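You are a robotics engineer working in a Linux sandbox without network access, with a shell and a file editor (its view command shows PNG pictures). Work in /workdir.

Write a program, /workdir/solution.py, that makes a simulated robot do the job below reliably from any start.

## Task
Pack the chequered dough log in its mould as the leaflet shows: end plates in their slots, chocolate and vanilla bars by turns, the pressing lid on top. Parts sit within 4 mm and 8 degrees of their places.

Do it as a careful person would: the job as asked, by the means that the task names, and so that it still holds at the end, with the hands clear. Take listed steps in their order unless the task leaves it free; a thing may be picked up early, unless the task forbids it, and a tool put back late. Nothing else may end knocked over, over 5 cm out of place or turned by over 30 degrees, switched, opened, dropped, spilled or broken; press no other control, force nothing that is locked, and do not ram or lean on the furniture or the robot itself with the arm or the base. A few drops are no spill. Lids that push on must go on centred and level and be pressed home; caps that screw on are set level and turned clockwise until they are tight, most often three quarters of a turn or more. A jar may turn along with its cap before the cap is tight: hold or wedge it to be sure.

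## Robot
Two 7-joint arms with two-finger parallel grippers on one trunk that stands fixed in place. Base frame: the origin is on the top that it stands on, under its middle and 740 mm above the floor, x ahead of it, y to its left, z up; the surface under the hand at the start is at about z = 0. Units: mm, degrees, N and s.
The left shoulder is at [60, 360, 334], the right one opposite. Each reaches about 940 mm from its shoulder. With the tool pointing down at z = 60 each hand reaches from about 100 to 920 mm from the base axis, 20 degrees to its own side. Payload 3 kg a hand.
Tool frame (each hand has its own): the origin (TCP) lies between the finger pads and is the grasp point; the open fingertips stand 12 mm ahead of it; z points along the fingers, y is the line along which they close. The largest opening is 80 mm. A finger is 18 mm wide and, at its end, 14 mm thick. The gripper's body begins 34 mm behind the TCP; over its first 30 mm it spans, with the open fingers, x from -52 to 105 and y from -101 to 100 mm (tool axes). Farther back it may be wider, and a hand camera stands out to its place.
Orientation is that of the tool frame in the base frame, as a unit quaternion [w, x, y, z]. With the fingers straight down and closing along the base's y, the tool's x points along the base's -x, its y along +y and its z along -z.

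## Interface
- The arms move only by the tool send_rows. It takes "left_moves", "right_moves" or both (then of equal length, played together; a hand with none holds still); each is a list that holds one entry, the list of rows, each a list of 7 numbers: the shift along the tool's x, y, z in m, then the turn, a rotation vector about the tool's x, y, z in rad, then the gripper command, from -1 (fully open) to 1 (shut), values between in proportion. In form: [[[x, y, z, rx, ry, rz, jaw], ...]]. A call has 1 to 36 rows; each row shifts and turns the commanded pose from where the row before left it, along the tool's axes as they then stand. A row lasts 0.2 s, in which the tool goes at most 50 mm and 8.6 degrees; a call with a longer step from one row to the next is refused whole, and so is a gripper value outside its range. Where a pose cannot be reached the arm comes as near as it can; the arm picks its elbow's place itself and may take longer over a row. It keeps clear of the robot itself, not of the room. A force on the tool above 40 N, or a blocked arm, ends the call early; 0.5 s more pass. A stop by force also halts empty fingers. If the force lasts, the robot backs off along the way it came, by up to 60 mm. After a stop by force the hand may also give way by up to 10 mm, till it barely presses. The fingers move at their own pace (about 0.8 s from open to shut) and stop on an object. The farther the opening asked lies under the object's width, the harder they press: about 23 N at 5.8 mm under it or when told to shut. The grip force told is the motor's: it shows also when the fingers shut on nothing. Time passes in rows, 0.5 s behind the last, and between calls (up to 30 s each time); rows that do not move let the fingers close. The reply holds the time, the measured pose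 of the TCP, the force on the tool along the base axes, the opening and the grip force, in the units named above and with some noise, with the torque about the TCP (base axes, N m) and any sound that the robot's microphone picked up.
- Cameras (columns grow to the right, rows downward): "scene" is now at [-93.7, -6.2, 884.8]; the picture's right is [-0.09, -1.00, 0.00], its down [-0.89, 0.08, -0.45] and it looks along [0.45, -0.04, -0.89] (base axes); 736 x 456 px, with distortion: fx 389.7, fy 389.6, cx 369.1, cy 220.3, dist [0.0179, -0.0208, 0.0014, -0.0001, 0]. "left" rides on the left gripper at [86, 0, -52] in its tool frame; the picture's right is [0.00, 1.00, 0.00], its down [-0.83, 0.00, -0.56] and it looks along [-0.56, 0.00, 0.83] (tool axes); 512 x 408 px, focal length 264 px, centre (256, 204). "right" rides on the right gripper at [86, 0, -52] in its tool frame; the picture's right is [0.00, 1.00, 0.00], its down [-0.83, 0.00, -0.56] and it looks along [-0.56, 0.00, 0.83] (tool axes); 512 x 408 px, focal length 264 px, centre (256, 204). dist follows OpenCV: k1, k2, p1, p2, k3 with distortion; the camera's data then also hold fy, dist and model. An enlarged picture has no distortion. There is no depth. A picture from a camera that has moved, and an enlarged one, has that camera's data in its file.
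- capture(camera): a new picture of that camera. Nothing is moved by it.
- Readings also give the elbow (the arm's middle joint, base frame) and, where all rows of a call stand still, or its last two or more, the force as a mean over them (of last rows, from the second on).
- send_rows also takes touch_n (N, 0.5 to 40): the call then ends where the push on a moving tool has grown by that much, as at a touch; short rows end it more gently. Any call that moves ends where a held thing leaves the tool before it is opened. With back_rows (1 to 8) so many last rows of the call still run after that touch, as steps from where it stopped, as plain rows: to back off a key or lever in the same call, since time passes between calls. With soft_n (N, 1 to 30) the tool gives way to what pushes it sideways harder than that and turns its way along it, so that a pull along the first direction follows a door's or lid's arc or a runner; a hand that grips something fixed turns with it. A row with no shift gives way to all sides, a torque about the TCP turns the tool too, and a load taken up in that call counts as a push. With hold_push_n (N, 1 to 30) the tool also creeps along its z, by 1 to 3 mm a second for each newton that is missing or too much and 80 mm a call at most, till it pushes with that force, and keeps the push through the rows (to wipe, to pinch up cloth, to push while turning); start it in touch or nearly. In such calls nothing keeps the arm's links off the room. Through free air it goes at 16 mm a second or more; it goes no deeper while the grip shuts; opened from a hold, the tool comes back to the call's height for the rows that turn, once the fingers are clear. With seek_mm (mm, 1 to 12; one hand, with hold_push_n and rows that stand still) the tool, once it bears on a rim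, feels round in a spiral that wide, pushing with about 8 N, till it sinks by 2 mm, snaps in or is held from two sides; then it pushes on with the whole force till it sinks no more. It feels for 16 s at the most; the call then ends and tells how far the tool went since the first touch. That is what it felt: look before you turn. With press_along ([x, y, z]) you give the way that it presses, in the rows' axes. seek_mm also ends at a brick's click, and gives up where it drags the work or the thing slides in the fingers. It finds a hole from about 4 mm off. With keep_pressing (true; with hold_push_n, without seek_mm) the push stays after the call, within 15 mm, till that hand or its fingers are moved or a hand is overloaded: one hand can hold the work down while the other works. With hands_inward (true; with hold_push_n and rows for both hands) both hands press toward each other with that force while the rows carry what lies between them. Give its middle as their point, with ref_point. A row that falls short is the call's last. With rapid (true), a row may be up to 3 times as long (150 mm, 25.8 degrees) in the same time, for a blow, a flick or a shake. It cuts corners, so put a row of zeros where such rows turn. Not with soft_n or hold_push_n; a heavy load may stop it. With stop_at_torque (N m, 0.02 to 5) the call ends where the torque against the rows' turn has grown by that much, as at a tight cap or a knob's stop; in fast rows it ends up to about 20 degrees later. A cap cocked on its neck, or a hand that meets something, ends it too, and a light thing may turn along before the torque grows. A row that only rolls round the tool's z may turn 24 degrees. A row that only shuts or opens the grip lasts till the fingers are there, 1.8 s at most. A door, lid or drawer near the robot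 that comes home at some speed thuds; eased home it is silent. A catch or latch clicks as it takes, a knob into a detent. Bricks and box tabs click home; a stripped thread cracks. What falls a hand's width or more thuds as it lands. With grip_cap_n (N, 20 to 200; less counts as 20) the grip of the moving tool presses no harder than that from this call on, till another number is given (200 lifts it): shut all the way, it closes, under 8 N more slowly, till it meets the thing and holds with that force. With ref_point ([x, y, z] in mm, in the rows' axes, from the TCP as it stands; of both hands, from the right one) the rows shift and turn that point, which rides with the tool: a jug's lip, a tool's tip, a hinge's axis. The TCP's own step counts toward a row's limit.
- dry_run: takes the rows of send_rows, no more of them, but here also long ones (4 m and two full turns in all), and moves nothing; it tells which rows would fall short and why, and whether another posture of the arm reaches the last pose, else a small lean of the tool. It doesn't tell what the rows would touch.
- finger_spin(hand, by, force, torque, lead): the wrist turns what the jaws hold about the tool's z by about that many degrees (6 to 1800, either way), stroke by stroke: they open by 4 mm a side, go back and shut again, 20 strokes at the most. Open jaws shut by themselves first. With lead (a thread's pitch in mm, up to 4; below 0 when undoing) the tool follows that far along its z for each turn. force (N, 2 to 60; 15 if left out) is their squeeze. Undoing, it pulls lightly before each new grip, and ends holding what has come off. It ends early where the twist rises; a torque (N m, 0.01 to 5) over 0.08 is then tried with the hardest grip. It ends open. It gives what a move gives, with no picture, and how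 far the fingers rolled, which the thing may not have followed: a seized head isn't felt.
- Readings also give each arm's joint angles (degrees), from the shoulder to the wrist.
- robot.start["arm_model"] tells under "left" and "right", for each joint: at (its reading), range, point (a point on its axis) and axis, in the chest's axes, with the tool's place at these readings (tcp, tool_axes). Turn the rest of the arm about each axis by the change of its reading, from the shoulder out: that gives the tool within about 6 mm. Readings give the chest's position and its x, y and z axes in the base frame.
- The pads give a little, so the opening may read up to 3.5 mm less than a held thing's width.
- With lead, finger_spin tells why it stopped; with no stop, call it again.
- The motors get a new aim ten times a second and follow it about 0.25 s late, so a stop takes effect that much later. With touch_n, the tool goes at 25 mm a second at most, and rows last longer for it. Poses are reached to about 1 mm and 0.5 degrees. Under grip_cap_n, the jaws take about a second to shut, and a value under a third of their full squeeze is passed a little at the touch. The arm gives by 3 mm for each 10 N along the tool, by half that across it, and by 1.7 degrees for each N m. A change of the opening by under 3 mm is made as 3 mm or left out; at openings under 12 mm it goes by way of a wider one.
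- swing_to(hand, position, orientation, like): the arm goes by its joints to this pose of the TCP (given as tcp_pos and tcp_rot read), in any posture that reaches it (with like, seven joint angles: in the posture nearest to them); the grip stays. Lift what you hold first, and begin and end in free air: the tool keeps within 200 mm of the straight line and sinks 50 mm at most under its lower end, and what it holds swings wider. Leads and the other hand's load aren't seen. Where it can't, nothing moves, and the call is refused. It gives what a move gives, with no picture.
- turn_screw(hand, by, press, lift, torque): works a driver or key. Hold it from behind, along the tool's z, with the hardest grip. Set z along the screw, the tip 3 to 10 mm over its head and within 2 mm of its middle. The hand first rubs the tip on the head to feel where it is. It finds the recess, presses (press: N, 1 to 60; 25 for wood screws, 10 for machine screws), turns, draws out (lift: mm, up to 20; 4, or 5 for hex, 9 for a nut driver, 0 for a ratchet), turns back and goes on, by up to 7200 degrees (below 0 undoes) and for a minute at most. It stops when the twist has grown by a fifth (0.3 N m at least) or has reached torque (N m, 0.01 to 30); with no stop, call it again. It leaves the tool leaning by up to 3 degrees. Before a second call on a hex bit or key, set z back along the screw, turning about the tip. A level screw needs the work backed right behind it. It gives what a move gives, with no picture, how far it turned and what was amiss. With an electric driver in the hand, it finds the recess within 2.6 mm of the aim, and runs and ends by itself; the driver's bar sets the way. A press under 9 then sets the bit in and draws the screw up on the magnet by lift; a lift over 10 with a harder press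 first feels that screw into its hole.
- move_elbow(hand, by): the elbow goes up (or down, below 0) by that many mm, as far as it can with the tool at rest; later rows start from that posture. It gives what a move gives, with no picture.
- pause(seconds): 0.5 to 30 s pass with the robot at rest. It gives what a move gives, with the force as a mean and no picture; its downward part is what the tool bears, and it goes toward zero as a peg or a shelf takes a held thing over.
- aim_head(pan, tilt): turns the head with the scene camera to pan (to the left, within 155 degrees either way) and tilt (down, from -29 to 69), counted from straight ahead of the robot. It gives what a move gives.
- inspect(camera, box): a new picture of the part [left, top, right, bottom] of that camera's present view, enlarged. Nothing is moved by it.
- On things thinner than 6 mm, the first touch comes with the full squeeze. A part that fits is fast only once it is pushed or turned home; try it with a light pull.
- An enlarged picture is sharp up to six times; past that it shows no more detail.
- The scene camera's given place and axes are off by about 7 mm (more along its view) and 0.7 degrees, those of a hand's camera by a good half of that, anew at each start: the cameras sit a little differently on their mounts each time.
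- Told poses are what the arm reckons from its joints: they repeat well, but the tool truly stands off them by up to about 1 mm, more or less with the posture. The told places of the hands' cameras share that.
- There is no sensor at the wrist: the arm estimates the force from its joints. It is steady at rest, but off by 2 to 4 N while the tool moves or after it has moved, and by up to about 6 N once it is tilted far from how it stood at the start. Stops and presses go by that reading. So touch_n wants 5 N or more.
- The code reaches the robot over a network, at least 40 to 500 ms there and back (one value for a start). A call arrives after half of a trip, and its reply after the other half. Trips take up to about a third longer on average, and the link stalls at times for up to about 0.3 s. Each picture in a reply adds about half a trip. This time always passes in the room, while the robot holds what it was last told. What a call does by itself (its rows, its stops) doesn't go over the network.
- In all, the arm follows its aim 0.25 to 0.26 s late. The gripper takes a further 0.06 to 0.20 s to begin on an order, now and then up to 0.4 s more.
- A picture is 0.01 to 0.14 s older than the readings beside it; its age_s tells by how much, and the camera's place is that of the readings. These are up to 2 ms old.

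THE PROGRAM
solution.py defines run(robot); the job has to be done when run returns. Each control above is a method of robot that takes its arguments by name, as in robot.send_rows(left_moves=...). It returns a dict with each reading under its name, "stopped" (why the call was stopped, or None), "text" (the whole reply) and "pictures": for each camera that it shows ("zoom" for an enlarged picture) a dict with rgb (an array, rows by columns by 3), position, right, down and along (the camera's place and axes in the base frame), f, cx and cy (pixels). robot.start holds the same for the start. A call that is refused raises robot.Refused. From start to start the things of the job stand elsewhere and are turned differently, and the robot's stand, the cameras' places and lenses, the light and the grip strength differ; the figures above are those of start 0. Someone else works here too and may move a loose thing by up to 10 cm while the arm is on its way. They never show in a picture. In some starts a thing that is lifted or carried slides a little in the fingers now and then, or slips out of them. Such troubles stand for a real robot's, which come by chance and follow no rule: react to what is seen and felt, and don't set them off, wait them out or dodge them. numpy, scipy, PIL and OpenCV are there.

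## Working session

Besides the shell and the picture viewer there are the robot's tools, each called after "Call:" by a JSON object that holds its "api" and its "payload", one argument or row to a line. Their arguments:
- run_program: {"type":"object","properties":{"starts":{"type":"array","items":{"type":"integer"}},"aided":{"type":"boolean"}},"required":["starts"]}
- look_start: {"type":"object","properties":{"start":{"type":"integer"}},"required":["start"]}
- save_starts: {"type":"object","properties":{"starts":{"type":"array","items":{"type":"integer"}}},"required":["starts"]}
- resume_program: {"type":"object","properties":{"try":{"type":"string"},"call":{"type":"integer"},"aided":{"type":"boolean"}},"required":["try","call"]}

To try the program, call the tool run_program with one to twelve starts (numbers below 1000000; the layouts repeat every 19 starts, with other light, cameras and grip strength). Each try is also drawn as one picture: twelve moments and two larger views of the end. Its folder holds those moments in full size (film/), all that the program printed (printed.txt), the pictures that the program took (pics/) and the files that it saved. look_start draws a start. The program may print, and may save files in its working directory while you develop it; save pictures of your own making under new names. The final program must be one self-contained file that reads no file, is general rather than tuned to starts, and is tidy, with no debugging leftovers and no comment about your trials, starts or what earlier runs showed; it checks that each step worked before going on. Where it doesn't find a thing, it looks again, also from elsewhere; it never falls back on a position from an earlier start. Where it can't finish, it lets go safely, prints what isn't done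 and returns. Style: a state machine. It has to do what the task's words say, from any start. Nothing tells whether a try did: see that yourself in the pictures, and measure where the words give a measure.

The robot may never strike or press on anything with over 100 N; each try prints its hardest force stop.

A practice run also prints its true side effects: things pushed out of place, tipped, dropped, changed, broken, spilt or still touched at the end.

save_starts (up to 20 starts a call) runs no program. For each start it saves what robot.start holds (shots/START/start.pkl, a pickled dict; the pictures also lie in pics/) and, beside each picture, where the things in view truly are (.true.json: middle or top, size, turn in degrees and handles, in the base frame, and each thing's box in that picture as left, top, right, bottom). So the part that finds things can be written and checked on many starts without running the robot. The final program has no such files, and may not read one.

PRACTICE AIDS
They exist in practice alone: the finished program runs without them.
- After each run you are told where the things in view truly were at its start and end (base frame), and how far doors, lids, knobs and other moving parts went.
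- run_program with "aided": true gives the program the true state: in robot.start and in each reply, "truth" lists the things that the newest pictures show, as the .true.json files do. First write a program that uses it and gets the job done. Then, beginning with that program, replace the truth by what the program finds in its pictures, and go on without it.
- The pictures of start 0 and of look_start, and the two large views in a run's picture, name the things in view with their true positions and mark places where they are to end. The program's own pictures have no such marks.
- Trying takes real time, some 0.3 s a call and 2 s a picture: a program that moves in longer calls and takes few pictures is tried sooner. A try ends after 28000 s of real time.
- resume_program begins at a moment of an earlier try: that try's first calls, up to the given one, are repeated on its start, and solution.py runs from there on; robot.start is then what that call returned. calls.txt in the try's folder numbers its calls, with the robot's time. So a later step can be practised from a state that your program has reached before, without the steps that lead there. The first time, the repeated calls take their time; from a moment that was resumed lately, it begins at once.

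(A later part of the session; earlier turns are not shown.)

```bash
cd /workdir; cat src/g_job.py
```

```text
# ---------------------------------------------------------------- the job

class Job:
    """The state machine: each state is a method that does one step, checks it and gives the next state."""

    MOST_SETBACKS, MOST_ATTEMPTS = 40, 24     # in all, and for one place

    def __init__(self, robot):
        self.robot, self.bench = robot, Bench()
        self.arms, self.scene = [Arm(robot, 'right'), Arm(robot, 'left')], Camera(robot, 'scene')
        self.place = self.plan = None
        self.trail = []        # the tool's way since it shut on a part
        self.doubt = False     # whether something may have changed in the mould
        self.unfound = 0       # how many parts a whole search has failed to find

    def run(self):
        state, setbacks = self.get_bearings, 0
        while state:
            try:
                state = state()
            except (Setback, self.robot.Refused) as trouble:
                print(f'setback in {state.__name__}: {trouble}')
                setbacks += 1
                state = None if state == self.finish else self.recover if setbacks < self.MOST_SETBACKS else self.finish
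        left = [place.name for place in self.bench.open_places()]
        print('not done: ' + ', '.join(left) if left else 'the log is packed')

    # ---- getting about and looking

    def park(self, but=None):
        for arm in self.arms:
            if arm is not but:
                arm.swing(Arm.PARK, self.bench.bulk())

    def stand(self, arm, *way):
        """Swings an arm to the first pose of a way, in a posture from which it can follow the rest."""
        q, obstacles = arm.joints.postures(way[0]), self.bench.bulk()
        margin = arm.follow(q, list(way), obstacles.tall())[0]
        if not (margin > 3).any() or hand_shape(80).bulk.at(*glide(way[:1] + way)).gap(obstacles) < 15:
            raise Setback(f'the {arm.name} arm cannot get there')
        self.park(but=arm)
        arm.swing(q[np.argmin(posture_costs(q, margin))], obstacles)

    def scene_view(self, pan=0.0):
        self.park()
        self.robot.aim_head(pan=pan, tilt=62.0)
        pose = Camera.pose_in(self.robot.capture(camera='scene')['pictures']['scene'])
        return self.scene.look(pose, block(*Bench.AREA.T, (0, 100)), tiles=2)

    def lookouts(self):
        """Views of the bench from one standpoint after another, each with what is known to be in its way."""
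        yield self.scene_view(), [Thing(UPPER_ARM, frame(arm.shoulder)) for arm in self.arms]
        for (x, y, yaw), arm in itertools.product(((360, 200, 90), (400, 380, -90), (380, 100, 0)), self.arms):
            side = np.sign(arm.shoulder[1])
            with contextlib.suppress(Setback):
                self.stand(arm, flat(x, side * y, 330, side * yaw) @ DOWNWARD)
                yield arm.look(carry(arm.pose, block((-500, 100), (-400, 400), (330, 331))), tiles=2), [arm.hand]

    def look_round(self, arm, spot, yaw, points):
        """Three views of some points, from a hand that turns over a spot."""
        way, views = [flat(*spot[:2], height, yaw + by) @ DOWNWARD for height, by in ((220, -80), (160, 0), (170, 80))], []
        self.stand(arm, *way)
        for pose in way:
            arm.move(pose, step=35)
            views.append(arm.look(points))
        return views

    def examine(self, shape, spot):
        """Seeks a fallen part about a spot, with whichever hand can turn over it."""
        arms = sorted(self.arms, key=lambda arm: -spot[1] * arm.shoulder[1])
        for shift, yaw, arm in itertools.product((0 * X, 60 * X, -60 * X), (0, 90, -90, 180), arms):
            with contextlib.suppress(Setback):
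                views = self.look_round(arm, spot + shift, yaw, block(*around(spot, 90).T, (0, 100)))
                part = seek_tumbled(shape, views, around(spot, 70), self.bench.things())
                self.bench.loose += [part] if part else []
                return

    def calibrate(self, arm):
        """Finds the mould and the correction of an arm's camera from three sides of the mould."""
        mould = self.bench.mould
        views = self.look_round(arm, mould.pose[:3, 3], 0, mould.bulk.corners)
        if correct_camera(mould, views, (10, 10, 0.001, 0.001, 0.001, 3)) < 0.7:
            raise Setback(f'the {arm.name} camera does not show the mould where it was')

    def see_part(self, view):
        """Fits the part that is to be picked anew; gives by how many mm or degrees it is off from before."""
        part, before = self.plan.part, self.plan.part.pose
        if settle(part, [view], self.bench.things(part) + [self.plan.arm.hand]) < SURE:
            part.pose = before
            self.bench.take(part)
            return np.inf
        return max(apart(before, part.pose))

    def see_held(self, view):
        """Finds how the part sits in the fingers."""
        plan = self.plan
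        plan.part.pose = plan.arm.pose @ inverse(plan.grip)
        if settle_held(plan.part, view, plan.arm.hand) < (SURE if plan.arm.holds else 0.8):
            raise Setback(f'the {plan.part.shape.name} has slipped')
        plan.grip = inverse(plan.part.pose) @ plan.arm.pose

    def see_mould(self, views, cover):
        """Fits the mould anew; gives the motion from where it was thought to be."""
        mould = self.bench.mould
        known, others = mould.pose, self.bench.things(mould) + cover
        mould.pose = flat(*known[:2, 3], 0, yaw_of(known))
        if fit(mould, views, others, (3, 3, 0.7, 0.01, 0.01, 1), (3, 2, 1.2, 0.8)) < SURE:
            found = seek(MOULD, views[0], around(known[:3, 3], 120), cover)
            if not found:
                mould.pose = known
                raise Setback('the mould is not where it was')
            mould.pose = nearest_twin(found[0].pose, known)
        return mould.pose @ inverse(known)

    # ---- the states

    def get_bearings(self):
        """Finds the mould and the leaflet, corrects the cameras on the mould, and takes stock."""
        bench = self.bench
        for view, cover in self.lookouts():
            found = seek(MOULD, view, np.array([[200, -400], [560, 400]]), cover)
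            bench.fixtures += seek(LEAFLET, view, np.array([[380, -500], [720, 500]]), found + cover, bench.missing(LEAFLET))
            if found:
                break
        else:
            return self.finish
        bench.mould = Thing(MOULD, nearest_twin(found[0].pose, flat(0, 0, 0, 90)))
        for arm in self.arms:
            self.calibrate(arm)
        if view.camera is self.scene:
            correct_camera(bench.mould, [view], np.full(6, 0.001))
        for leaflet in bench.all_of(LEAFLET):
            settle(leaflet, [view], [bench.mould])
        bench.take_stock(view, cover)
        return self.search if bench.missing(BOARD) else self.choose

    def search(self):
        """Looks from one place after another till the boards and all parts that are still to be packed are known."""
        bench, searched = self.bench, collections.defaultdict(list)
        for count, (view, cover) in enumerate(self.lookouts()):
            bench.take_stock(view, cover)
            for shape in [shape for shape in [PLATE] + [VANILLA, CHOCOLATE] * (count > 1) if bench.missing(shape) > 0]:
                searched[shape].append(bench.patch_of(shape, view, cover, searched[shape]))
                self.examine(shape, searched[shape][-1])
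            if not bench.shortfall() and not bench.missing(BOARD):
                break
        self.unfound = bench.shortfall()
        self.doubt = self.unfound > 0 and self.plan is not None
        return self.choose

    def choose(self):
        """Ticks off a part that sits in its place, or plans how to get one there."""
        bench = self.bench
        if not bench.open_places():
            return self.finish
        self.place = place = bench.open_places()[0]
        self.unfound = min(self.unfound, bench.shortfall())
        if self.doubt or bench.shortfall() > self.unfound:
            return self.revisit if self.doubt else self.search
        strays = [part for part in bench.all_of(place.shape) if bench.in_mould(part)]
        if strays and bench.fits(place, strays[0]):
            bench.loose.remove(strays[0])
            place.sits = inverse(bench.mould.pose) @ strays[0].pose
            return self.choose
        bench.tried[place] += 1
        if bench.tried[place] > self.MOST_ATTEMPTS:
            return self.finish
        parts, seat = strays or bench.all_of(place.shape), bench.aim(place)
        plan = (strays and lane_push(bench, self.arms, strays[0], place)) or best_plan(bench, self.arms, parts, seat)
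        if place.shape is PLATE:
            plan = plan or best_plan(bench, self.arms, parts, bench.ledge(place), PINCHES)
        elif not plan or bench.tried[place] % 5 == 0:
            plan = best_nudge(bench, self.arms, parts, seat) or plan
        elif plan.cost > AWKWARD:
            plan = best_nudge(bench, self.arms, parts, seat, plan.cost) or plan
        if not plan:
            return self.revisit if strays and self.plan else self.search
        self.plan = plan
        bench.tried[plan.manner] += 1
        return self.approach

    def approach(self):
        """Brings the hand over the part, and looks at that and its neighbours."""
        bench, plan = self.bench, self.plan
        arm, part = plan.arm, plan.part
        self.park(but=arm)
        arm.swing(plan.posture, bench.bulk())
        arm.ready_jaws(plan.opening)
        area = around(part.pose[:3, 3], 130)
        view = arm.look(block(*area.T, (0, 60)))
        off = self.see_part(view)
        bench.take_stock(view, [arm.hand], area)
        self.doubt = bench.in_mould(part) and (isinstance(plan, Push) or part not in bench.loose)
        if off > 20 or part not in bench.loose:
            return self.choose
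        self.vet_plan()
        return self.close_in if plan.opening else self.nudge

    def close_in(self):
        """Lines the hand up on the part by sight, from near."""
        plan = self.plan
        for _ in range(3):
            plan.arm.move(plan.way_in()[1], step=30)
            off = self.see_part(plan.arm.look(plan.part.bulk.grown(15).corners))
            if off > 25:
                raise Setback(f'the {plan.part.shape.name} is no longer where it was')
            self.vet_plan()
            if off < 3:
                break
        return self.nudge if isinstance(plan, Push) else self.grasp

    def vet_plan(self):
        plan, obstacles = self.plan, self.bench.bulk(self.plan.part)
        if plan.pick_gap(obstacles) < 0.5 or not plan.arm.can_follow(plan.way_ahead(obstacles)):
            raise Setback(f'the {plan.arm.name} hand has no room at the {plan.part.shape.name}')

    def nudge(self):
        """Shoves or drags the part to where it is better placed, and looks where it has got to."""
        bench, plan = self.bench, self.plan
        arm, part = plan.arm, plan.part
        near, start, *way, back, clear, far = plan.way_ahead(bench.bulk(part))
        arm.move(near, between(near, start, 0.5))
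        arm.ease(start)
        arm.set_jaws(plan.shut)
        if 'left the tool' in (arm.try_move(*way, touch_n=7) or '') and arm.holds:     # a bar that rolls in the fingers sets this off
            arm.try_move(*way, touch_n=7)
        arm.set_jaws(plan.opening)
        short = frame((*(arm.pose - way[-1])[:2, 3], 0))
        part.pose, part.seen_from = short @ plan.track()[-1], np.inf
        arm.move(*arm.commanded @ inverse(way[-1]) @ [back, clear], step=12)
        arm.try_move(short @ far)
        area = around(part.pose[:3, 3], 130)
        bench.take_stock(arm.look(block(*area.T, (0, 60))), [arm.hand], area)
        return self.choose

    def grasp(self):
        """Takes the part and lifts it."""
        bench, plan = self.bench, self.plan
        arm, part = plan.arm, plan.part
        arm.move(backed(plan.grasp, 24))
        arm.ease(plan.grasp)
        plan.grip = inverse(part.pose) @ backed(arm.pose, 0, -plan.aside)
        way_up = plan.way_up()
        self.trail = [plan.grasp, *way_up]
        bench.take(part)
        arm.set_jaws(plan.hold.shut)
        arm.move(way_up[0], step=8)
        arm.move(way_up[1], step=20)
        self.see_held(arm.look(part.shape.bulk.grown(15).at(arm.pose @ inverse(plan.grip)).corners))
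        return self.bring

    def bring(self):
        """Carries the part to just over the mould, and lines it up there by sight."""
        plan = self.plan
        arm, part = plan.arm, plan.part
        self.trail += plan.way_over(arm.commanded)
        arm.move(*self.trail[3:], step=22)
        height = 6 + (RIM if part.shape is PLATE else PLATE_TOP)
        for _ in range(3):
            arm.move(plan.level(plan.seat @ plan.grip, height), step=12)
            part.pose = arm.pose @ inverse(plan.grip)
            view = arm.look(bulk_of([part, self.bench.mould]).corners)
            self.see_held(view)
            plan.seat = self.see_mould([view], [part, arm.hand]) @ plan.seat
            if max(apart(arm.pose, at_height(plan.seat @ plan.grip, arm.pose[2, 3]))) < 2.5:
                return self.lower
        raise Setback(f'the {part.shape.name} does not keep still in the fingers')

    def lower(self):
        """Lowers the part to its seat and lets go."""
        bench, plan = self.bench, self.plan
        arm, drop = plan.arm, plan.drop(bench.bulk())
        if drop > LONGEST_DROP:
            raise Setback(f'the {plan.part.shape.name} has slid too far in the fingers')
        release = raised(plan.seat @ plan.grip, drop)
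        off_wall = frame(-0.06 * self.place.pose[1, 3] * bench.mould.pose[:3, 1])
        arm.move(at_height(off_wall @ release, arm.commanded[2, 3]))
        arm.ease(raised(off_wall @ release, 13))
        arm.move(raised(release, 12))
        arm.ease(release)
        self.doubt = plan.hold not in PINCHES
        self.let_go(arm)
        bench.loose += [] if self.doubt else [Thing(PLATE, plan.seat, tumbled=True)]
        return self.check if self.doubt else self.choose

    def let_go(self, arm):
        arm.set_jaws(self.plan.hold.loose)
        self.trail = []
        arm.move(raised(arm.commanded, 25), step=10)
        arm.move(at_height(arm.commanded, max(arm.pose[2, 3], PLATE_TOP + 50)))

    def revisit(self):
        """Brings a hand over the mould for another look into it."""
        mould = self.bench.mould.pose
        self.stand(self.plan.arm, *[overlook(mould @ frame((0, aside, 0)), mould @ TWINS[1]) for aside in (0, 60, -60)])
        return self.check

    def check(self):
        """Looks into the mould from two sides, for the part that is in turn."""
        bench, arm = self.bench, self.plan.arm
        lane, views = self.place.pose[1, 3], []
        for aside in (lane, 60 if lane < 1 else -60):
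            arm.try_move(overlook(bench.mould.pose @ frame((0, aside, 0)), arm.commanded))
            views.append(arm.look(bench.mould.bulk.corners))
        self.see_mould(views, [Thing(self.place.shape, bench.aim(self.place))])
        bench.review_mould(views)
        self.doubt = False
        return self.choose

    def recover(self):
        """Puts back what is still held, and gets the hand clear for a new look."""
        if self.plan:
            arm = self.plan.arm
            self.doubt |= np.linalg.norm((arm.pose - self.bench.mould.pose)[:2, 3]) < 130 and bool(self.trail)
            arm.try_move(backed(arm.pose, 25), at_height(backed(arm.pose, 25), max(arm.pose[2, 3] + 25, CHECK)), step=12)
        if self.trail:
            self.put_back()
        return self.choose if all(arm.camera.corrected for arm in self.arms) else self.get_bearings

    def put_back(self):
        """Goes back the way that the part came and opens there; a little higher if the part may have fallen."""
        plan, (start, *way) = self.plan, self.trail
        arm = plan.arm
        reached = int(np.argmin([np.linalg.norm((pose - arm.pose)[:2, 3]) + apart(pose, arm.pose)[1] for pose in way[1:]]))
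        arm.move(*[max(pose, plan.level(pose, CARRY), key=lambda T: T[2, 3]) for pose in way[reached + 1:0:-1]], step=22)
        arm.try_move(raised(start, 25), touch_n=7)
        if arm.holds:
            arm.try_move(raised(start, 1), touch_n=7)
        self.let_go(arm)

    def finish(self):
        if self.trail:
            self.put_back()
        self.park()


def run(robot):
    Job(robot).run()
```

```bash
cd /workdir; cat src/d_bench.py; cat dev/debug.py
```

```text
# ---------------------------------------------------------------- the bench

class Setback(Exception):
    """A step didn't work out."""


class Place:
    """Where a part belongs and, once it is packed, where it was seen to sit; both in the mould's frame."""

    def __init__(self, name, shape, pose):
        self.name, self.shape, self.pose, self.sits = name, shape, pose, None


def leaflet_order():
    """The places in the leaflet's order: end plates, three layers of three bars by turns, the lid."""
    plates = [Place(f'end plate {k + 1}', PLATE, flat(side * SLOT, 0, FLOOR + PLATE_HEIGHT / 2, 90)) for k, side in enumerate((1, -1))]
    bars = [Place(f'bar {k % 3 + 1} of layer {k // 3 + 1}', (CHOCOLATE, VANILLA)[k % 2],
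                  flat(0, (k % 3 - 1) * LANE, FLOOR + (k // 3 + 0.5) * BAR_SIDE)) for k in range(9)]
    return plates + bars + [Place('pressing lid', LID, flat(0, 0, FLOOR + 3 * BAR_SIDE + LID_HEIGHT / 2))]


def around(point, reach):
    """The area within reach of a point, as low and high x and y."""
    return np.asarray(point)[:2] + np.outer(SIGNS, np.broadcast_to(reach, 2))


class Bench:
    """What is known to stand on the table."""

    AREA = np.array([[120, -680], [650, 680]])
    BEYOND = Boxes.spanning(((350, 900), (-1200, 1200), (0, 1200)),     # the wall and other people's things, from the mould
                            *[((-300, 400), sorted((side * near, side * 1200)), (0, top))
                              for side in SIGNS for near, top in ((540, 70), (650, 280))])

    def __init__(self):
        self.mould, self.fixtures, self.loose, self.places = None, [], [], leaflet_order()
        self.tried = collections.Counter()     # how often each place, and each manner of getting at a part, was tried

    def open_places(self):
        return [place for place in self.places if place.sits is None]

    def things(self, but=None):
        packed = [Thing(place.shape, self.mould.pose @ place.sits) for place in self.places if place.sits is not None]
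        return [thing for thing in [self.mould, *self.fixtures, *self.loose, *packed] if thing not in (but, None)]

    def all_of(self, shape):
        return [thing for thing in self.fixtures + self.loose if thing.shape is shape]

    def bulk(self, but=None):
        beyond = self.BEYOND.at(frame(self.mould.pose[:3, 3])) if self.mould else Boxes()
        return bulk_of(self.things(but)) + TABLE + beyond

    def missing(self, shape):
        wanted = {LEAFLET: 1, BOARD: 2}.get(shape) or sum(place.shape is shape for place in self.open_places())
        return wanted - len(self.all_of(shape))

    def shortfall(self):
        return len(self.open_places()) - len(self.loose)

    def in_mould(self, part):
        return part.bulk.gap(Boxes.spanning(((-SLOT, SLOT), (-WALL, WALL), (FLOOR, 200))).at(self.mould.pose)) < 0

    def take(self, part):
        """Notes that a part is gone from where it lay; an end plate leaves its stand behind."""
        self.loose.remove(part)
        self.fixtures += [] if self.in_mould(part) else stands_of(part)

    def take_stock(self, view, cover, area=AREA):
        """Brings the things that a view shows up to date, and seeks the missing ones in it."""
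        for board in self.all_of(BOARD):
            known = board.pose
            if fit(board, [view], self.things(board) + cover, (3, 3, 0.01, 0.01, 0.01, 0.5), (7, 4, 2.5, 1.5)) < 0.5:
                board.pose = known
        self.fixtures += seek(BOARD, view, around(self.mould.pose[:3, 3], (120, 400)), self.things() + cover, self.missing(BOARD))
        for part in list(self.loose):
            self.review(part, view, self.things(part) + cover)
        for shape in [PLATE] * (not self.tried) + [VANILLA, CHOCOLATE, LID]:     # a plate that turns up later may stand on any edge
            self.loose += seek(shape, view, area, self.things() + cover, self.missing(shape))

    def patch_of(self, shape, view, cover, searched):
        """The spot where most of a shape's colour shows that no known thing accounts for, away from spots already searched."""
        spots = grid(self.AREA, 6, [25])
        spots = spots[np.abs(spots[:, 1] - self.mould.pose[1, 3]) < 520]
        for spot in searched:
            spots = spots[np.linalg.norm(spots - spot, axis=1) > 60]
        return spots[view.glow(shape, spots, [thing for thing in self.things() + cover if thing.shape not in (MOULD, BOARD)], 4).argmax()]

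    def review(self, part, view, others):
        """Keeps the best pose known of a loose part, or forgets a part that is plainly gone."""
        distance, seen = apart(view.pose, part.pose)[0], Thing(part.shape, part.pose, part.tumbled)
        if not view.shows(part.bulk.corners).all() or not stands_free(part, view, others, 100):
            return
        if distance > 0.7 * part.seen_from and support(part, [view], others) > SURE:
            return
        if sighting(seen, view, others) > 0:
            if distance < 1.5 * part.seen_from or max(apart(seen.pose, part.pose)) > 12:
                part.pose, part.seen_from = seen.pose, distance
        elif view.likeness(part.shape, part.pose[None], 5)[0] < 0.6:
            self.take(part)

    def review_mould(self, views):
        """Finds the part that is next in turn, if it sits in its place or lies elsewhere in the mould or on it."""
        place, area = self.open_places()[0], around(self.mould.pose[:3, 3], 100)
        self.loose = [part for part in self.loose if not self.in_mould(part)]
        best, others = Thing(place.shape, self.aim(place)), self.things()
        share = best_fit(best, views, others, [(best.pose @ frame((x, 0, 0)), (0.7, 2, 0.5, 0.5, 0.5, 2)) for x in (0, -1.5, 1.5)])
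        if place.shape in HUES:     # deep in the mould, the hue tells more than the edges
            share = max(share, 0.7) * self.has_hue(best, views)
        levels = FLOOR + BAR_SIDE * np.arange(5) if place.shape is not PLATE else ()
        for view, level in itertools.product(views, levels):
            for stray in seek(place.shape, view, area, others, int(share < 0.75), level):
                again = best_fit(stray, views, others, [(stray.pose, FREE)])
                if again > share + 0.1 and (place.shape not in HUES or self.has_hue(stray, views)):
                    best, share = stray, again
        self.loose += [best] * int(share > 0.65)

    def has_hue(self, bar, views):
        """Whether views of the mould show a bar's own hue where its top would be."""
        top = carry(bar.pose, grid(around((0, 0), (50, 4.5)), 4, [BAR_SIDE / 2 + 0.3]))
        posts = carry(self.mould.pose, [(a * x, b * 37, RIM) for a in SIGNS for b in SIGNS for x in range(30, 55, 4)])
        return np.linalg.norm(hue(views, top, self.things()) - hue(views, posts, []) - HUES[bar.shape]) < 0.125

    def ledge(self, place):
        """Where a plate can be laid across the posts beside its empty slot, to be taken anew."""
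        return self.mould.pose @ frame((0.8 * place.pose[0, 3], 0, RIM + 2.5), turn(X, 90.0))

    def aim(self, place):
        """The pose to give a part at its place: a bar shares what its neighbour has left of the layer's width."""
        pose, k = place.pose.copy(), self.places.index(place)
        if place.shape in (CHOCOLATE, VANILLA) and pose[1, 3] > -1:
            edge = Thing(place.shape, self.places[k - 1].sits).bulk.corners[:, 1].max()
            pose[1, 3] = edge + BAR_SIDE / 2 + 0.3 if pose[1, 3] < 1 else min((edge + WALL) / 2, WALL - BAR_SIDE / 2)
        return self.mould.pose @ pose

    def fits(self, place, part):
        """Whether a part was seen from near to sit in a place."""
        distance, angle = apart(nearest_twin(self.mould.pose @ place.pose, part.pose), part.pose)
        return distance < 3.2 and angle < 5 and part.seen_from < 350


# ======== development only
import time, pickle, traceback
np.set_printoptions(precision=1, suppress=True, linewidth=200)
LOG = open('log.txt', 'w'); DBG = {'truth': None, 'n': 0, 'clock': 0, 'fits': []}
def log(*a): print(*a, file=LOG, flush=True)
def six(T): return np.array([*T[:3, 3], *turn_vector(T[:3, :3])])
KIND = {'chocolate dough bar': CHOCOLATE, 'vanilla dough bar': VANILLA, 'end plate': PLATE, 'pressing lid': LID, 'log mould': MOULD, 'dough bar board': BOARD, 'mould parts board': BOARD}
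def err(t):
    c = [q for q in DBG['truth'] or [] if KIND.get(q['name']) and KIND[q['name']].name == t.shape.name]
    if not c: return ''
    q = min(c, key=lambda q: np.linalg.norm(np.array(q['centre']) - t.pose[:3, 3]))
    return f"err {t.pose[:3,3] - q['centre'] + (0, 0, 43 * (t.shape is MOULD))} {(yaw_of(t.pose) - q['yaw'] + 90) % 180 - 90:.1f} tilt {tilt_of(t.pose):.1f}/{q['tilt']}"
class Spy:
    def __init__(s, r): s.r = r; s.start = r.start; s.Refused = r.Refused
    def __getattr__(s, name):
        def call(**kw):
            r = getattr(s.r, name)(**kw); DBG['n'] += 1
            DBG['clock'] = r.get('clock', DBG['clock'])
            if 'truth' in r and r.get('pictures'): DBG['truth'] = r['truth']
            DBG['last'] = r if 'clock' in r else DBG.get('last')
            if r.get('stopped'): log('   STOPPED', name, r['stopped'])
            if name == 'dry_run': log('   dry', r['text'][:200])
            return r
        return call
def wrap(owner, name, after):
    f = getattr(owner, name) if owner else globals()[name]
    def g(*a, **k):
        r = f(*a, **k); after(r, *a, **k); return r
    g.__name__ = name
    setattr(owner, name, g) if owner else globals().__setitem__(name, g)
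wrap(Job, 'examine', lambda r, job, shape, spot: log('   examined', shape.name, spot))
def after_move(r, arm, *way, **k):
    L = DBG['last']; e = arm.pose @ inverse(way[-1])
    log(f"   #{DBG['n']} {arm.name[0]} to {way[-1][:3,3]} off {arm.pose[:3,3] - way[-1][:3,3]} {turn_vector(e[:3,:3])} F {L[arm.name + '_wrist_force']} w {arm.width} {L[arm.name + '_grasp_force']}")
wrap(Arm, 'try_move', after_move)
wrap(Arm, 'swing', lambda r, arm, goal, o: np.abs(goal - Arm.PARK).max() > 1 and log(f"   #{DBG['n']} swing {arm.name} {goal.round()} off {np.abs(arm.q - goal).max():.1f}"))
def drawn(view, t, others):
    im = view.__dict__.setdefault('im', np.clip(view.rgb - 8, 0, 255).astype('u1')[:, :, ::-1].copy())
    P, N, off, c, g = view.match(t, others, 1.0)
    for q, k in zip(view.pixels(carry(inverse(view.pose), P))[0], (c > FAINT) & (np.abs(off) < .3 + .6 * g)):
        cv2.circle(im, (int(q[0] * 16), int(q[1] * 16)), 14, (0, 255, 0) if k else (0, 0, 255), -1, cv2.LINE_AA, shift=4)
    cv2.imwrite(f'v{view.n:03d}.jpg', im)
wrap(View, '__init__', lambda r, v, *a: setattr(v, 'n', DBG['n']))
DEPTH = [0]
def traced(name, views_of, others_of):
    f = globals()[name]
    def g(t, *a, **k):
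        DEPTH[0] += 1; first = t.pose
        try: r = f(t, *a, **k)
        finally: DEPTH[0] -= 1
        if not DEPTH[0]:
            v = views_of(a)[0]; drawn(v, t, others_of(a))
            log(f"   v{v.n} {name} {t.shape.name} {r:.2f} at {t.pose[:3,3]} moved {six(inverse(t.pose if first is None else first) @ t.pose)} {err(t)}", 'TUMBLED' * t.tumbled, six(v.camera.fix).round(2) if name == 'correct_camera' else '')
            DBG['fits'].append((v.n, name, t.shape.name, first, t.pose, v.camera.fix, [(o.shape.name, o.pose) for o in others_of(a)]))
        return r
    globals()[name] = g
traced('best_fit', lambda a: a[0], lambda a: a[1]); traced('fit', lambda a: a[0], lambda a: a[1]); traced('settle', lambda a: a[0], lambda a: a[1])
traced('settle_held', lambda a: [a[0]], lambda a: [a[1]]); traced('correct_camera', lambda a: a[0], lambda a: [])
wrap(Job, 'choose', lambda r, job: r.__name__ == 'approach' and (lambda p: log('   plan', p.arm.name, p.part.pose[:3, 3], f'cost {p.cost:.0f}', *((type(p).__name__, six(p.track()[-1]), p.yaw, p.lean, p.rise) if isinstance(p, Push) else (six(p.grip @ DOWNWARD), p.opening, p.aside))))(job.plan))
def state(name):
    f = getattr(Job, name)
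    def g(self):
        log(f"{name} #{DBG['n']} t={DBG['clock']:.0f} cpu={time.process_time():.0f}", self.place and self.place.name)
        try: return f(self)
        except Exception as e: log('  !!', repr(e)); raise
    g.__name__ = name; setattr(Job, name, g)
for n in ('get_bearings', 'search', 'choose', 'approach', 'close_in', 'grasp', 'bring', 'lower', 'check', 'recover', 'finish', 'nudge', 'put_back', 'revisit'):
    if hasattr(Job, n): state(n)
def run(robot):
    job = Job(Spy(robot))
    try: job.run()
    except Exception: log(traceback.format_exc()); print(traceback.format_exc()[-600:])
    pickle.dump(DBG['fits'], open('fits.pkl', 'wb'))
```

```bash
cd /workdir; cat src/c_vision.py
```

```text
# ---------------------------------------------------------------- seeing

class Camera:
    """One of the robot's cameras, with the correction that takes its told pose to its true one."""

    def __init__(self, robot, name):
        self.robot, self.name, self.fix, self.corrected = robot, name, np.eye(4), False
        picture = robot.start['pictures'][name]
        self.size = np.array(picture['rgb'].shape[1::-1])
        self.f, self.centre = picture['f'], np.array([picture['cx'], picture['cy']])

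    @staticmethod
    def pose_in(picture):
        axes = np.stack([picture['right'], picture['down'], picture['along']], 1)
        return frame(picture['position'], Rotation.from_matrix(axes).as_matrix())

    def look(self, pose, points, tiles=1):
        """An enlarged view of the points from where the camera stands, pieced from tiles x tiles pictures."""
        local = carry(inverse(pose), points)
        pixels = self.centre + self.f * local[:, :2] / np.maximum(local[:, 2:], 1)
        low, high = np.clip([pixels.min(0), pixels.max(0)], 0, self.size)
        span = self.size * np.clip(((high - low) / self.size).max(), 0.2, 1)
        low = np.clip((low + high - span) / 2, 0, self.size - span)
        tile = span / tiles * (1.04 if tiles > 1 else 1)
        corners = [low + (span - tile) * k / max(tiles - 1, 1) for k in np.ndindex(tiles, tiles)]
        return View(self, [self.robot.inspect(camera=self.name, box=[*map(float, c), *map(float, c + tile)])['pictures']['zoom']
                           for c in corners])


class View:
    """Enlarged pictures from one standpoint, joined into one."""

    def __init__(self, camera, pictures):
        self.camera, self.told, self.f = camera, Camera.pose_in(pictures[0]), pictures[0]['f']
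        scales = [self.f / p['f'] for p in pictures]
        firsts = np.array([[-p['cx'] * s, -p['cy'] * s] for p, s in zip(pictures, scales)])
        lasts = firsts + [np.array(p['rgb'].shape[1::-1]) * s for p, s in zip(pictures, scales)]
        self.centre, self.size = -firsts.min(0), (lasts.max(0) - firsts.min(0)).round().astype(int)
        rgb = np.zeros((*self.size[::-1], 3), np.float32)
        for p, s, first in zip(pictures, scales, firsts):
            place = np.hstack([np.eye(2) * s, (first + self.centre + (s - 1) / 2)[:, None]])
            tile = cv2.warpAffine(np.float32(p['rgb']) + 1, place, tuple(self.size.tolist()), borderValue=(-1e6,) * 3)
            shared = (tile[..., 0] > 0) & (rgb[..., 0] > 0)
            gain = np.median(rgb[shared] / tile[shared], axis=0) if shared.any() else 1
            rgb = np.where(tile > 0, tile * gain, rgb)
        self.rgb = cv2.GaussianBlur(rgb, (0, 0), 0.7) + 8

    @property
    def pose(self):
        return self.told @ self.camera.fix

    def pixels(self, local):
        """Where points given in the camera's frame lie in the picture, and whether they are in it."""
        at = self.centre - 0.5 + self.f * local[..., :2] / np.maximum(local[..., 2:], 1)
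        return at, ((at > 2) & (at < self.size - 3)).all(-1) & (local[..., 2] > 1)

    def shows(self, points):
        return self.pixels(carry(inverse(self.pose), points))[1]

    def glow(self, shape, points, others, blur):
        """How strongly a shape's colour shows about each point, with some other things left out of the picture."""
        image, local = np.log(self.rgb) @ np.float32(shape.tint), carry(inverse(self.pose), points)
        image = np.maximum(image - np.median(image), 0) ** 2
        for other in others:
            at = self.pixels(carry(inverse(self.pose) @ other.pose, other.shape.edges.point))[0]
            outline = cv2.convexHull(at.clip(-1e4, 1e4).astype(np.int32))
            cv2.polylines(cv2.fillConvexPoly(image, outline, 0), [outline], True, 0, 12)
        at, seen = self.pixels(local)
        at = (at * seen[:, None]).astype(int)
        return np.sqrt(cv2.GaussianBlur(image, (0, 0), blur * self.f / np.median(local[:, 2].clip(100)))[at[:, 1], at[:, 0]]) * seen

    def likeness(self, shape, poses, margin):
        """For each pose, how well the picture stands out inside the shape's outline: 1 at best."""
        poses = (inverse(self.pose) @ poses).astype(np.float32)
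        image = cv2.GaussianBlur(np.log(self.rgb), (0, 0), margin / 2.5 * self.f / np.median(poses[:, 2, 3].clip(100)))
        image = image if shape.tint is None else (image @ np.float32(shape.tint))[..., None]
        ground = np.percentile(image[::8, ::8][self.rgb[::8, ::8, 1] > 9], 0 if shape in FIXTURES else 35)
        e, scores = shape.outline, []
        for part in np.array_split(poses, len(poses) // 2000 + 1):
            R, t = part[:, :3, :3].swapaxes(1, 2), part[:, :3, 3]
            a, b = e.facing(-apply(R, t))
            rim = a * b < 0
            out = unit(e.first * np.abs(b)[..., None] + e.second * np.abs(a)[..., None])
            at, seen = self.pixels(np.stack([e.point - margin * out, e.point + margin * out]) @ R + t[:, None])
            at, seen = np.rint(at * seen[..., None]).astype(int), seen.all(0) & rim
            inner, outer = image[at[..., 1], at[..., 0]]
            step = np.linalg.norm(inner - outer, axis=-1) / 2 if shape.tint is None else (inner - np.maximum(outer, ground))[..., 0]
            scores.append(np.sum(np.tanh(step / 0.25) * seen, 1) / np.maximum(seen.sum(1), 0.8 * rim.sum(1) + 1e-6))
        return np.concatenate(scores)

    def match(self, thing, others, reach):
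        """Seeks the thing's visible edges within reach of where its pose puts them.

        Gives the edge points, the direction across each, how far off the edge shows, its contrast and a pixel's size there.
        """
        e, T, eye = thing.shape.edges, thing.pose, self.pose[:3, 3]
        a, b = e.facing(carry(inverse(T), eye))
        rim = a * b < 0
        use = rim | ((a > 0) & (b > 0) & (dot(e.first, e.second) < 0.85) & thing.shape.creases)
        points, along, outward = carry(T, e.point[use]), e.along[use] @ T[:3, :3].T, (e.first + e.second)[use] @ T[:3, :3].T
        across = np.cross(along, unit(points - eye))
        ok = self.shows(points) & (np.linalg.norm(across, axis=1) > 0.25)
        across = unit(across * np.sign(dot(across, outward) + 1e-9)[:, None])
        ok[ok] = ~thing.hides(points[ok] + 0.1 * unit(outward[ok]), eye, 0.0)
        ok[ok] = ~self.inside(thing, points[ok])
        for other in others:
            behind = 30.0 * (other.shape is thing.shape)     # against its own kind, an edge does not show
            ok[ok] = ~other.hides(points[ok] + behind * unit(points[ok] - eye), eye, behind / 20 - 0.3)
        points, along, across = points[ok], along[ok], across[ok]
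        grain = carry(inverse(self.pose), points)[:, 2] / self.f
        if not len(points):
            return points, across, grain, grain, grain
        reach = reach + 1.5 * grain[:, None]
        offsets = reach * np.linspace(-1, 1, 25)
        width = np.maximum(reach / 12, 0.8 * grain[:, None])
        spots = (points[:, None, None, None] + across[:, None, None, None] * (offsets[..., None] + width[..., None] * SIGNS)[..., None, None]
                 + along[:, None, None, None] * np.linspace(-1.2, 1.2, 4)[:, None])
        at = self.pixels(carry(inverse(self.pose), spots))[0].astype(np.float32)
        colour = cv2.remap(self.rgb, at.reshape(len(points), -1, 2), None, cv2.INTER_LINEAR, borderMode=cv2.BORDER_REPLICATE)
        colour = colour.reshape(*at.shape[:-1], 3).mean(3)
        step = (colour[:, :, 0] - colour[:, :, 1]) / colour.mean((1, 2))[:, None]
        strength = np.linalg.norm(step, axis=2)
        if thing.shape.tint is not None:
            strength = np.maximum(0.12 * strength + step @ (thing.shape.tint - np.mean(thing.shape.tint)), 0)
        peak = (strength[:, 1:-1] >= strength[:, :-2]) & (strength[:, 1:-1] > strength[:, 2:])
        k = np.argmax(peak * strength[:, 1:-1] * np.exp(-1.5 * np.linspace(-1, 1, 25)[1:-1] ** 2), 1) + 1
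        i = np.arange(len(points))
        before, best, after = strength[i, k - 1], strength[i, k], strength[i, k + 1]
        found = offsets[i, k] + reach[:, 0] / 24 * np.clip((before - after) / np.minimum(before - 2 * best + after, -1e-9), -1, 1)
        return points, across, found, best * peak.any(1), grain

    @staticmethod
    def inside(thing, points):
        """Which points lie where two of the thing's own solids join."""
        local = carry(inverse(thing.pose), points)
        return sum(((local @ f[:, :3].T + f[:, 3]).max(1) < 0.05).astype(int) for f in thing.shape.faces) > 1


FAINT = 0.03     # the least contrast that counts as an edge


def fit(thing, views, others, spread, reaches=(6, 4, 2.5, 1.5, 1, 0.7), camera_spread=None):
    """Moves a thing till its edges lie on those in the views; gives the share of its visible edges that then do.

    spread tells how far it may be from its first pose, along and about its own axes;
    with camera_spread the camera's correction is found as well. Blur may make an outline a little fat or thin all round.
    """
    first, camera = thing.pose, views[0].camera
    swell = 1e-4 if thing.shape.creases else 0.3
    stiffness = np.array([*spread, *(camera_spread or [1e-4] * 6), swell]) ** -2.0
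    for reach in reaches:
        rows, found, grain = [], [], []
        for view in views:
            points, across, offset, contrast, size = view.match(thing, others, reach)
            keep = contrast > FAINT
            terms = []
            for T, sign in ((thing.pose, 1), (view.pose, -1)):
                n = across[keep] @ T[:3, :3]
                terms += [sign * n, sign * np.radians(np.cross(carry(inverse(T), points[keep]), n))]
            rows.append(np.hstack(terms + [size[keep, None]]))
            found.append(offset[keep])
            grain.append(size[keep])
        J, found, grain = np.vstack(rows), np.concatenate(found), np.concatenate(grain)
        moved = inverse(first) @ thing.pose, np.eye(4) if camera_spread is None else camera.fix
        so_far = np.concatenate([(*T[:3, 3], *turn_vector(T[:3, :3])) for T in moved] + [(0,)])
        change = np.zeros(13)
        for round_ in range(8):
            tolerance = np.maximum(0.12 + 0.4 * grain, reach / (2 + round_))
            weight = 1 / (1 + ((found - J @ change) / tolerance) ** 2) / (2 * tolerance) ** 2
            change = np.linalg.solve(J.T @ (J * weight[:, None]) + np.diag(stiffness), J.T @ (weight * found) - stiffness * so_far)
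        thing.pose = thing.pose @ frame(change[:3], turn_by(change[3:6]))
        if camera_spread is not None:
            camera.fix = camera.fix @ frame(change[6:9], turn_by(change[9:12]))
    return support(thing, views, others)


def support(thing, views, others):
    """The share of the thing's visible edges that the views bear out."""
    good = count = 0
    for view in views:
        _, _, offset, contrast, grain = view.match(thing, others, 1.0)
        pixels = (offset / grain)[contrast > FAINT]
        swell = np.clip(np.median(pixels), -1.5, 0.5) if len(pixels) and not thing.shape.creases else 0
        good += np.sum((contrast > FAINT) & (np.abs(offset - swell * grain) < 0.3 + 0.6 * grain))
        count += len(offset)
    return good / max(count, 25)


SURE = 0.6                  # the support from which a thing counts as seen
FREE = 3, 3, 3, 4, 4, 4     # the spread of a pose about which nothing is taken for granted


def best_fit(thing, views, others, starts, schedules=((1.0, 1.0, 0.7), (3.5, 2.5, 1.5, 1.0, 0.7)), lead=0.0):
    """Fits a thing from one first pose and spread after another, to the nearest edges and to the strongest.

    Keeps the best fit, where an earlier start has a lead over a later one, and gives its support.
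    """
    share, best, to_beat = -1.0, thing.pose, -1.0
    for start, spread in starts:
        for reaches in schedules:
            thing.pose = start
            again = fit(thing, views, others, spread, reaches)
            if again > to_beat:
                share, best, to_beat = again, thing.pose, again + 0.02
        to_beat += lead
        if to_beat > 0.97:
            break
    thing.pose, thing.seen_from = best, apart(views[0].pose, best)[0]
    return share


def come_to_rest(shape, pose, ground):
    """How a part that is set down level at a pose would lie on the ground there."""
    x, y = shape.bulk.halves[0, :2] - 1.5
    foot = np.array([(u, v, 0) for u in np.linspace(-x, x, 40) for v in np.linspace(-y, y, 4)])
    level = at_height(levelled(pose), max(pose[2, 3] - shape.height - 3, 3))
    plane = linprog(Z, -(foot + Z), -ground.top(carry(level, foot)), bounds=(None, None)).x
    along, up = unit((1, 0, plane[0])), unit((-plane[0], -plane[1], 1))
    return at_height(level, plane[2] + shape.height / up[2]) @ frame(R=np.stack([along, np.cross(up, along), up], 1))


def resting_poses(shape, pose, eye, ground):
    """The ways that a part may lie on the ground and show to an eye about where the pose does."""
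    def on_ray(z):
        return frame((pose[:3, 3] - eye) * (z - pose[2, 3]) / (pose[2, 3] - eye[2])) @ pose

    def rests():
        levels = ground.top(ground.poses[:, :3, 3])[np.linalg.norm((ground.poses - pose)[:, :2, 3], axis=1) < 200]
        heights = sorted({shape.height + 5 * round(level / 5) for level in (0, *levels) if level < 110}, key=lambda z: abs(z - pose[2, 3]))
        for shift, z in itertools.product((0 * X, 6 * X, -6 * X, 5 * Y, -5 * Y, 14 * X, -14 * X), heights):
            rest = come_to_rest(shape, on_ray(z) @ frame(shift), ground)
            if abs(rest[2, 3] - z) < 12 and tilt_of(rest) < 40:
                yield frame(on_ray(rest[2, 3])[:3, 3], rest[:3, :3])
        if np.linalg.norm(pose[:3, 3] - eye) < 350:     # from near, the size tells the height even if the ground is misjudged
            poses = [levelled(on_ray(shape.height + level)) for level in (0, BOARD_TOP)]
            yield from (rest for rest in poses if shape.bulk.at(rest).gap(ground) > -7)

    found = []
    for rest in rests():
        if all(max(apart(rest, other)) > 3 for other in found):
            found.append(rest)
            yield rest


def settle(thing, views, others):
    """Fits a thing that is known to a centimetre or two; gives its support."""
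    shape, first, view = thing.shape, thing.pose, views[0]

    def lined_up(pose, xs, ys, yaws):
        poses = pose @ np.array([flat(x, y, 0, yaw) for x in xs for y in ys for yaw in yaws])
        return poses[view.likeness(shape, poses, 2 * (ys[1] - ys[0])).argmax()]

    def fixture_starts():
        level, spread = at_height(levelled(first), 0), (10, 10, 0.3 if view.camera.corrected else 15, 0.01, 0.01, 4)
        return (level, spread), (lined_up(level, range(-24, 25, 3), range(-24, 25, 3), (-3, 0, 3)), spread)

    def resting_starts():
        for rest in [first] if shape is PLATE else resting_poses(shape, first, view.pose[:3, 3], bulk_of(others)):
            pose = lined_up(rest, range(-8, 9, 2), np.arange(-9, 10, 1.5), range(-8, 9, 2))
            shifts = (-4, 4) if apart(view.pose, pose)[0] < 200 else ()
            for start in pose, rest, *[pose @ frame((x, 0, 0)) for x in shifts]:
                yield start, (5, 5, 0.2, 0.3, 0.2, 4) if tilt_of(rest) < 2 else (5, 5, 0.7, 2, 1.5, 4)

    if shape in FIXTURES:
        return best_fit(thing, views, others, fixture_starts(), [(10, 7, 5, 3, 2, 1.2, 0.8)])
    if thing.tumbled:     # one view cannot tell how it is turned
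        return best_fit(thing, views, others, [(first, (1, 1, 1, 0.3, 0.3, 0.3))])
    share, eye = best_fit(thing, views, others + stands_of(thing), resting_starts()), carry(inverse(first), view.pose[:3, 3])
    if shape is PLATE and abs(eye[1]) < 10 and np.linalg.norm(eye) < 200:     # edge on, a shift along its width doesn't show
        thing.pose = thing.pose @ frame(X * carry(inverse(thing.pose), first[:3, 3]))
    return share


def settle_held(part, view, hand):
    """Fits a part that is held, and may have slid or swung between the fingers; gives its support."""
    held, grip, corners = Thing(SQUEEZED.get(part.shape, part.shape), part.pose), inverse(part.pose) @ hand.pose, part.shape.bulk.corners
    by_edges = abs(grip[0, 1]) > 0.7
    spread = (0.5, 2, 2, 3, 0.7, 0.7) if by_edges else (3, 0.5, 1, 0.7, 1.5, 0.7)

    def starts():
        yield part.pose, spread
        pivot = flat(*grip[:3, 3].clip(corners.min(0), corners.max(0)), 90 * by_edges)
        poses = part.pose @ pivot @ np.array([frame(R=turn(Y, pitch)) @ frame((x, 0, z)) for pitch in range(-60, 61, 3)
                                              for x in range(-30, 31, 2) for z in range(-20, 5, 2)]) @ inverse(pivot)
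        yield poses[view.likeness(held.shape, poses, 2).argmax()], spread

    share = best_fit(held, [view], [hand], starts(), lead=0.1 if part.shape is PLATE else 0)     # edge on, many poses look alike
    part.pose = held.pose
    return share


def hue(views, points, others):
    """The log ratios of red to green and green to blue at those of the points that nothing hides; 0 if all are hidden."""
    colours = []
    for view in views:
        at, seen = view.pixels(carry(inverse(view.pose), points))
        for other in others:
            seen &= ~other.hides(points, view.pose[:3, 3], 0.0)
        colours += [view.rgb[row, column] for column, row in at[seen].round().astype(int)]
    return np.median(-np.diff(np.log(colours)), 0) if colours else np.zeros(2)


def correct_camera(mould, views, spread):
    """Finds the correction of the views' camera on the mould; gives the mould's support."""
    seen, view = Thing(MOULD, mould.pose), views[0]
    settle(seen, [view], [])
    mould.pose = at_height(seen.pose, 0) if spread[0] > 1 else mould.pose
    view.camera.fix = inverse(view.told) @ frame((mould.pose - seen.pose)[:3, 3]) @ view.pose
    share = fit(mould, views, [], spread, (14, 10, 7, 5, 3.5, 2.5, 1.5, 1, 0.7, 0.7), camera_spread=(5, 5, 5, 0.5, 0.5, 0.5))
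    view.camera.corrected = share > SURE
    return share


def grid(area, step, heights):
    """Points all over an area (low and high x and y) at some heights."""
    return np.array(list(itertools.product(np.arange(*area[:, 0], step), np.arange(*area[:, 1], step), heights)), float)


def placed(rotations, positions):
    """The poses of each rotation at each position."""
    poses = np.tile([frame(R=R) for R in rotations], (len(positions), 1, 1, 1))
    poses[..., :3, 3] = positions[:, None]
    return poses.reshape(-1, 4, 4)


def seek(shape, view, area, others, most=1, level=None):
    """Up to so many things of a shape that the view shows in an area, beside the others.

    They are sought on the table and the boards, or else at a given level.
    """
    step, yaws = {MOULD: (10, range(0, 180, 10)), LEAFLET: (14, range(-120, -59, 4)), BOARD: (12, range(55, 126, 5)),
                  PLATE: (10, range(0, 180, 12)), LID: (9, range(0, 180, 10))}.get(shape, (7, range(0, 180, 8)))
    spots = grid(area, step, [0])
    if shape not in FIXTURES:
        spots[:, 2] = shape.height + (level or bulk_of([other for other in others if other.shape is BOARD]).top(spots + 5 * Z))
    spots = spots[view.shows(spots)]
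    if most < 1 or not len(spots):
        return []
    poses = placed(turn(Z, np.array(yaws)), spots)
    scores, sure, likely = view.likeness(shape, poses, 0.7 * step), [], {}
    poses, scores = poses[scores > 0.4], scores[scores > 0.4]
    for _ in range(most + 14):
        if len(sure) == most or not len(poses):
            break
        thing = Thing(shape, poses[scores.argmax()])
        far, height = thing.bulk.distance(poses[:, :3, 3]) > step, thing.pose[2, 3]
        poses, scores = poses[far], scores[far]
        known = others + sure + list(likely)
        belief = sighting(thing, view, known) if stands_free(thing, view, known, 12) else 0
        belief -= max(thing.pose[2, 3] - height - 10, 0) / 25     # one thing seldom lies on another
        if belief > 0.25:
            sure.append(thing)
        elif belief > 0:
            likely[thing] = belief
    return (sure + sorted(likely, key=likely.get, reverse=True))[:most]


def seek_tumbled(shape, views, area, others):
    """A part that has fallen and lies anyhow in an area, from views from several sides; or None."""
    def likeness(poses, margin):
        return sum(view.likeness(shape, poses, margin) for view in views)

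    def starts(poses, scores, chance=np.random.default_rng(0)):
        for _ in range(5):
            pose = poses[scores.argmax()]
            scores[(np.abs(dot(poses[:, :3, 0], pose[:3, 0])) > 0.9) & (np.abs(dot(poses[:, :3, 1], pose[:3, 1])) > 0.9)] = -9
            for margin in (7, 5, 3.5, 2.5):
                offsets = chance.normal(size=(1000, 6)) * margin * (0.7, 0.7, 0.7, 1.2, 1.2, 1.2)
                near = pose @ np.array([frame(p, R) for p, R in zip(offsets[:, :3], turn_by(offsets[:, 3:]))])
                best = offsets[np.argsort(likeness(near, margin))[-8:]].mean(0)
                pose = pose @ frame(best[:3], turn_by(best[3:]))
            yield pose, FREE

    points, attitudes = grid(area, 7, range(3, 125, 7)), Rotation.random(6000, random_state=0).as_matrix()
    attitudes = attitudes[(attitudes[:, 1, 0] > 0) & (attitudes[:, 2, 2] > (shape is not PLATE) * np.abs(attitudes[:, 2, 1]))]
    glow = sum(view.glow(shape, points, [other for other in others if other.shape in (shape, LEAFLET)], 10) for view in views)
    poses = placed(attitudes, points[np.argsort(glow)[-50:]])
    part = Thing(shape, None, tumbled=True)
    if best_fit(part, views, others, starts(poses, likeness(poses, 7))) < 0.7:
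        return None
    part.pose = raised(part.pose, -np.clip(part.bulk.gap(bulk_of(others) + TABLE), -1.5, 1.5))
    return part


def stands_free(thing, view, others, play):
    """Whether a thing would be in plain view, and not inside another."""
    shown, whole = (len(view.match(thing, cover, 1.0)[0]) for cover in (others, []))
    return shown > 0.5 * whole and thing.bulk.gap(bulk_of(others)) > -play


def sighting(thing, view, others):
    """Fits a thing to a view, and tells by how much its edges and its colour show better than they have to."""
    share = settle(thing, [view], others)
    colour = view.likeness(thing.shape, thing.pose[None], 4)[0]
    least, both = (0.35, 0.85) if thing.shape is BOARD else (0.4, 1.1) if thing.shape in FIXTURES else (0.5, 1.35)
    belief = share + colour - both if min(share, colour) > least else -1
    if thing.shape in (CHOCOLATE, VANILLA):     # close beside its like, a bar's colour doesn't stand out
        belief = max(belief, 3 * (share - 0.92))
    return belief if stands_free(thing, view, others, 4 + 20 * (thing.shape in FIXTURES)) else -1
```

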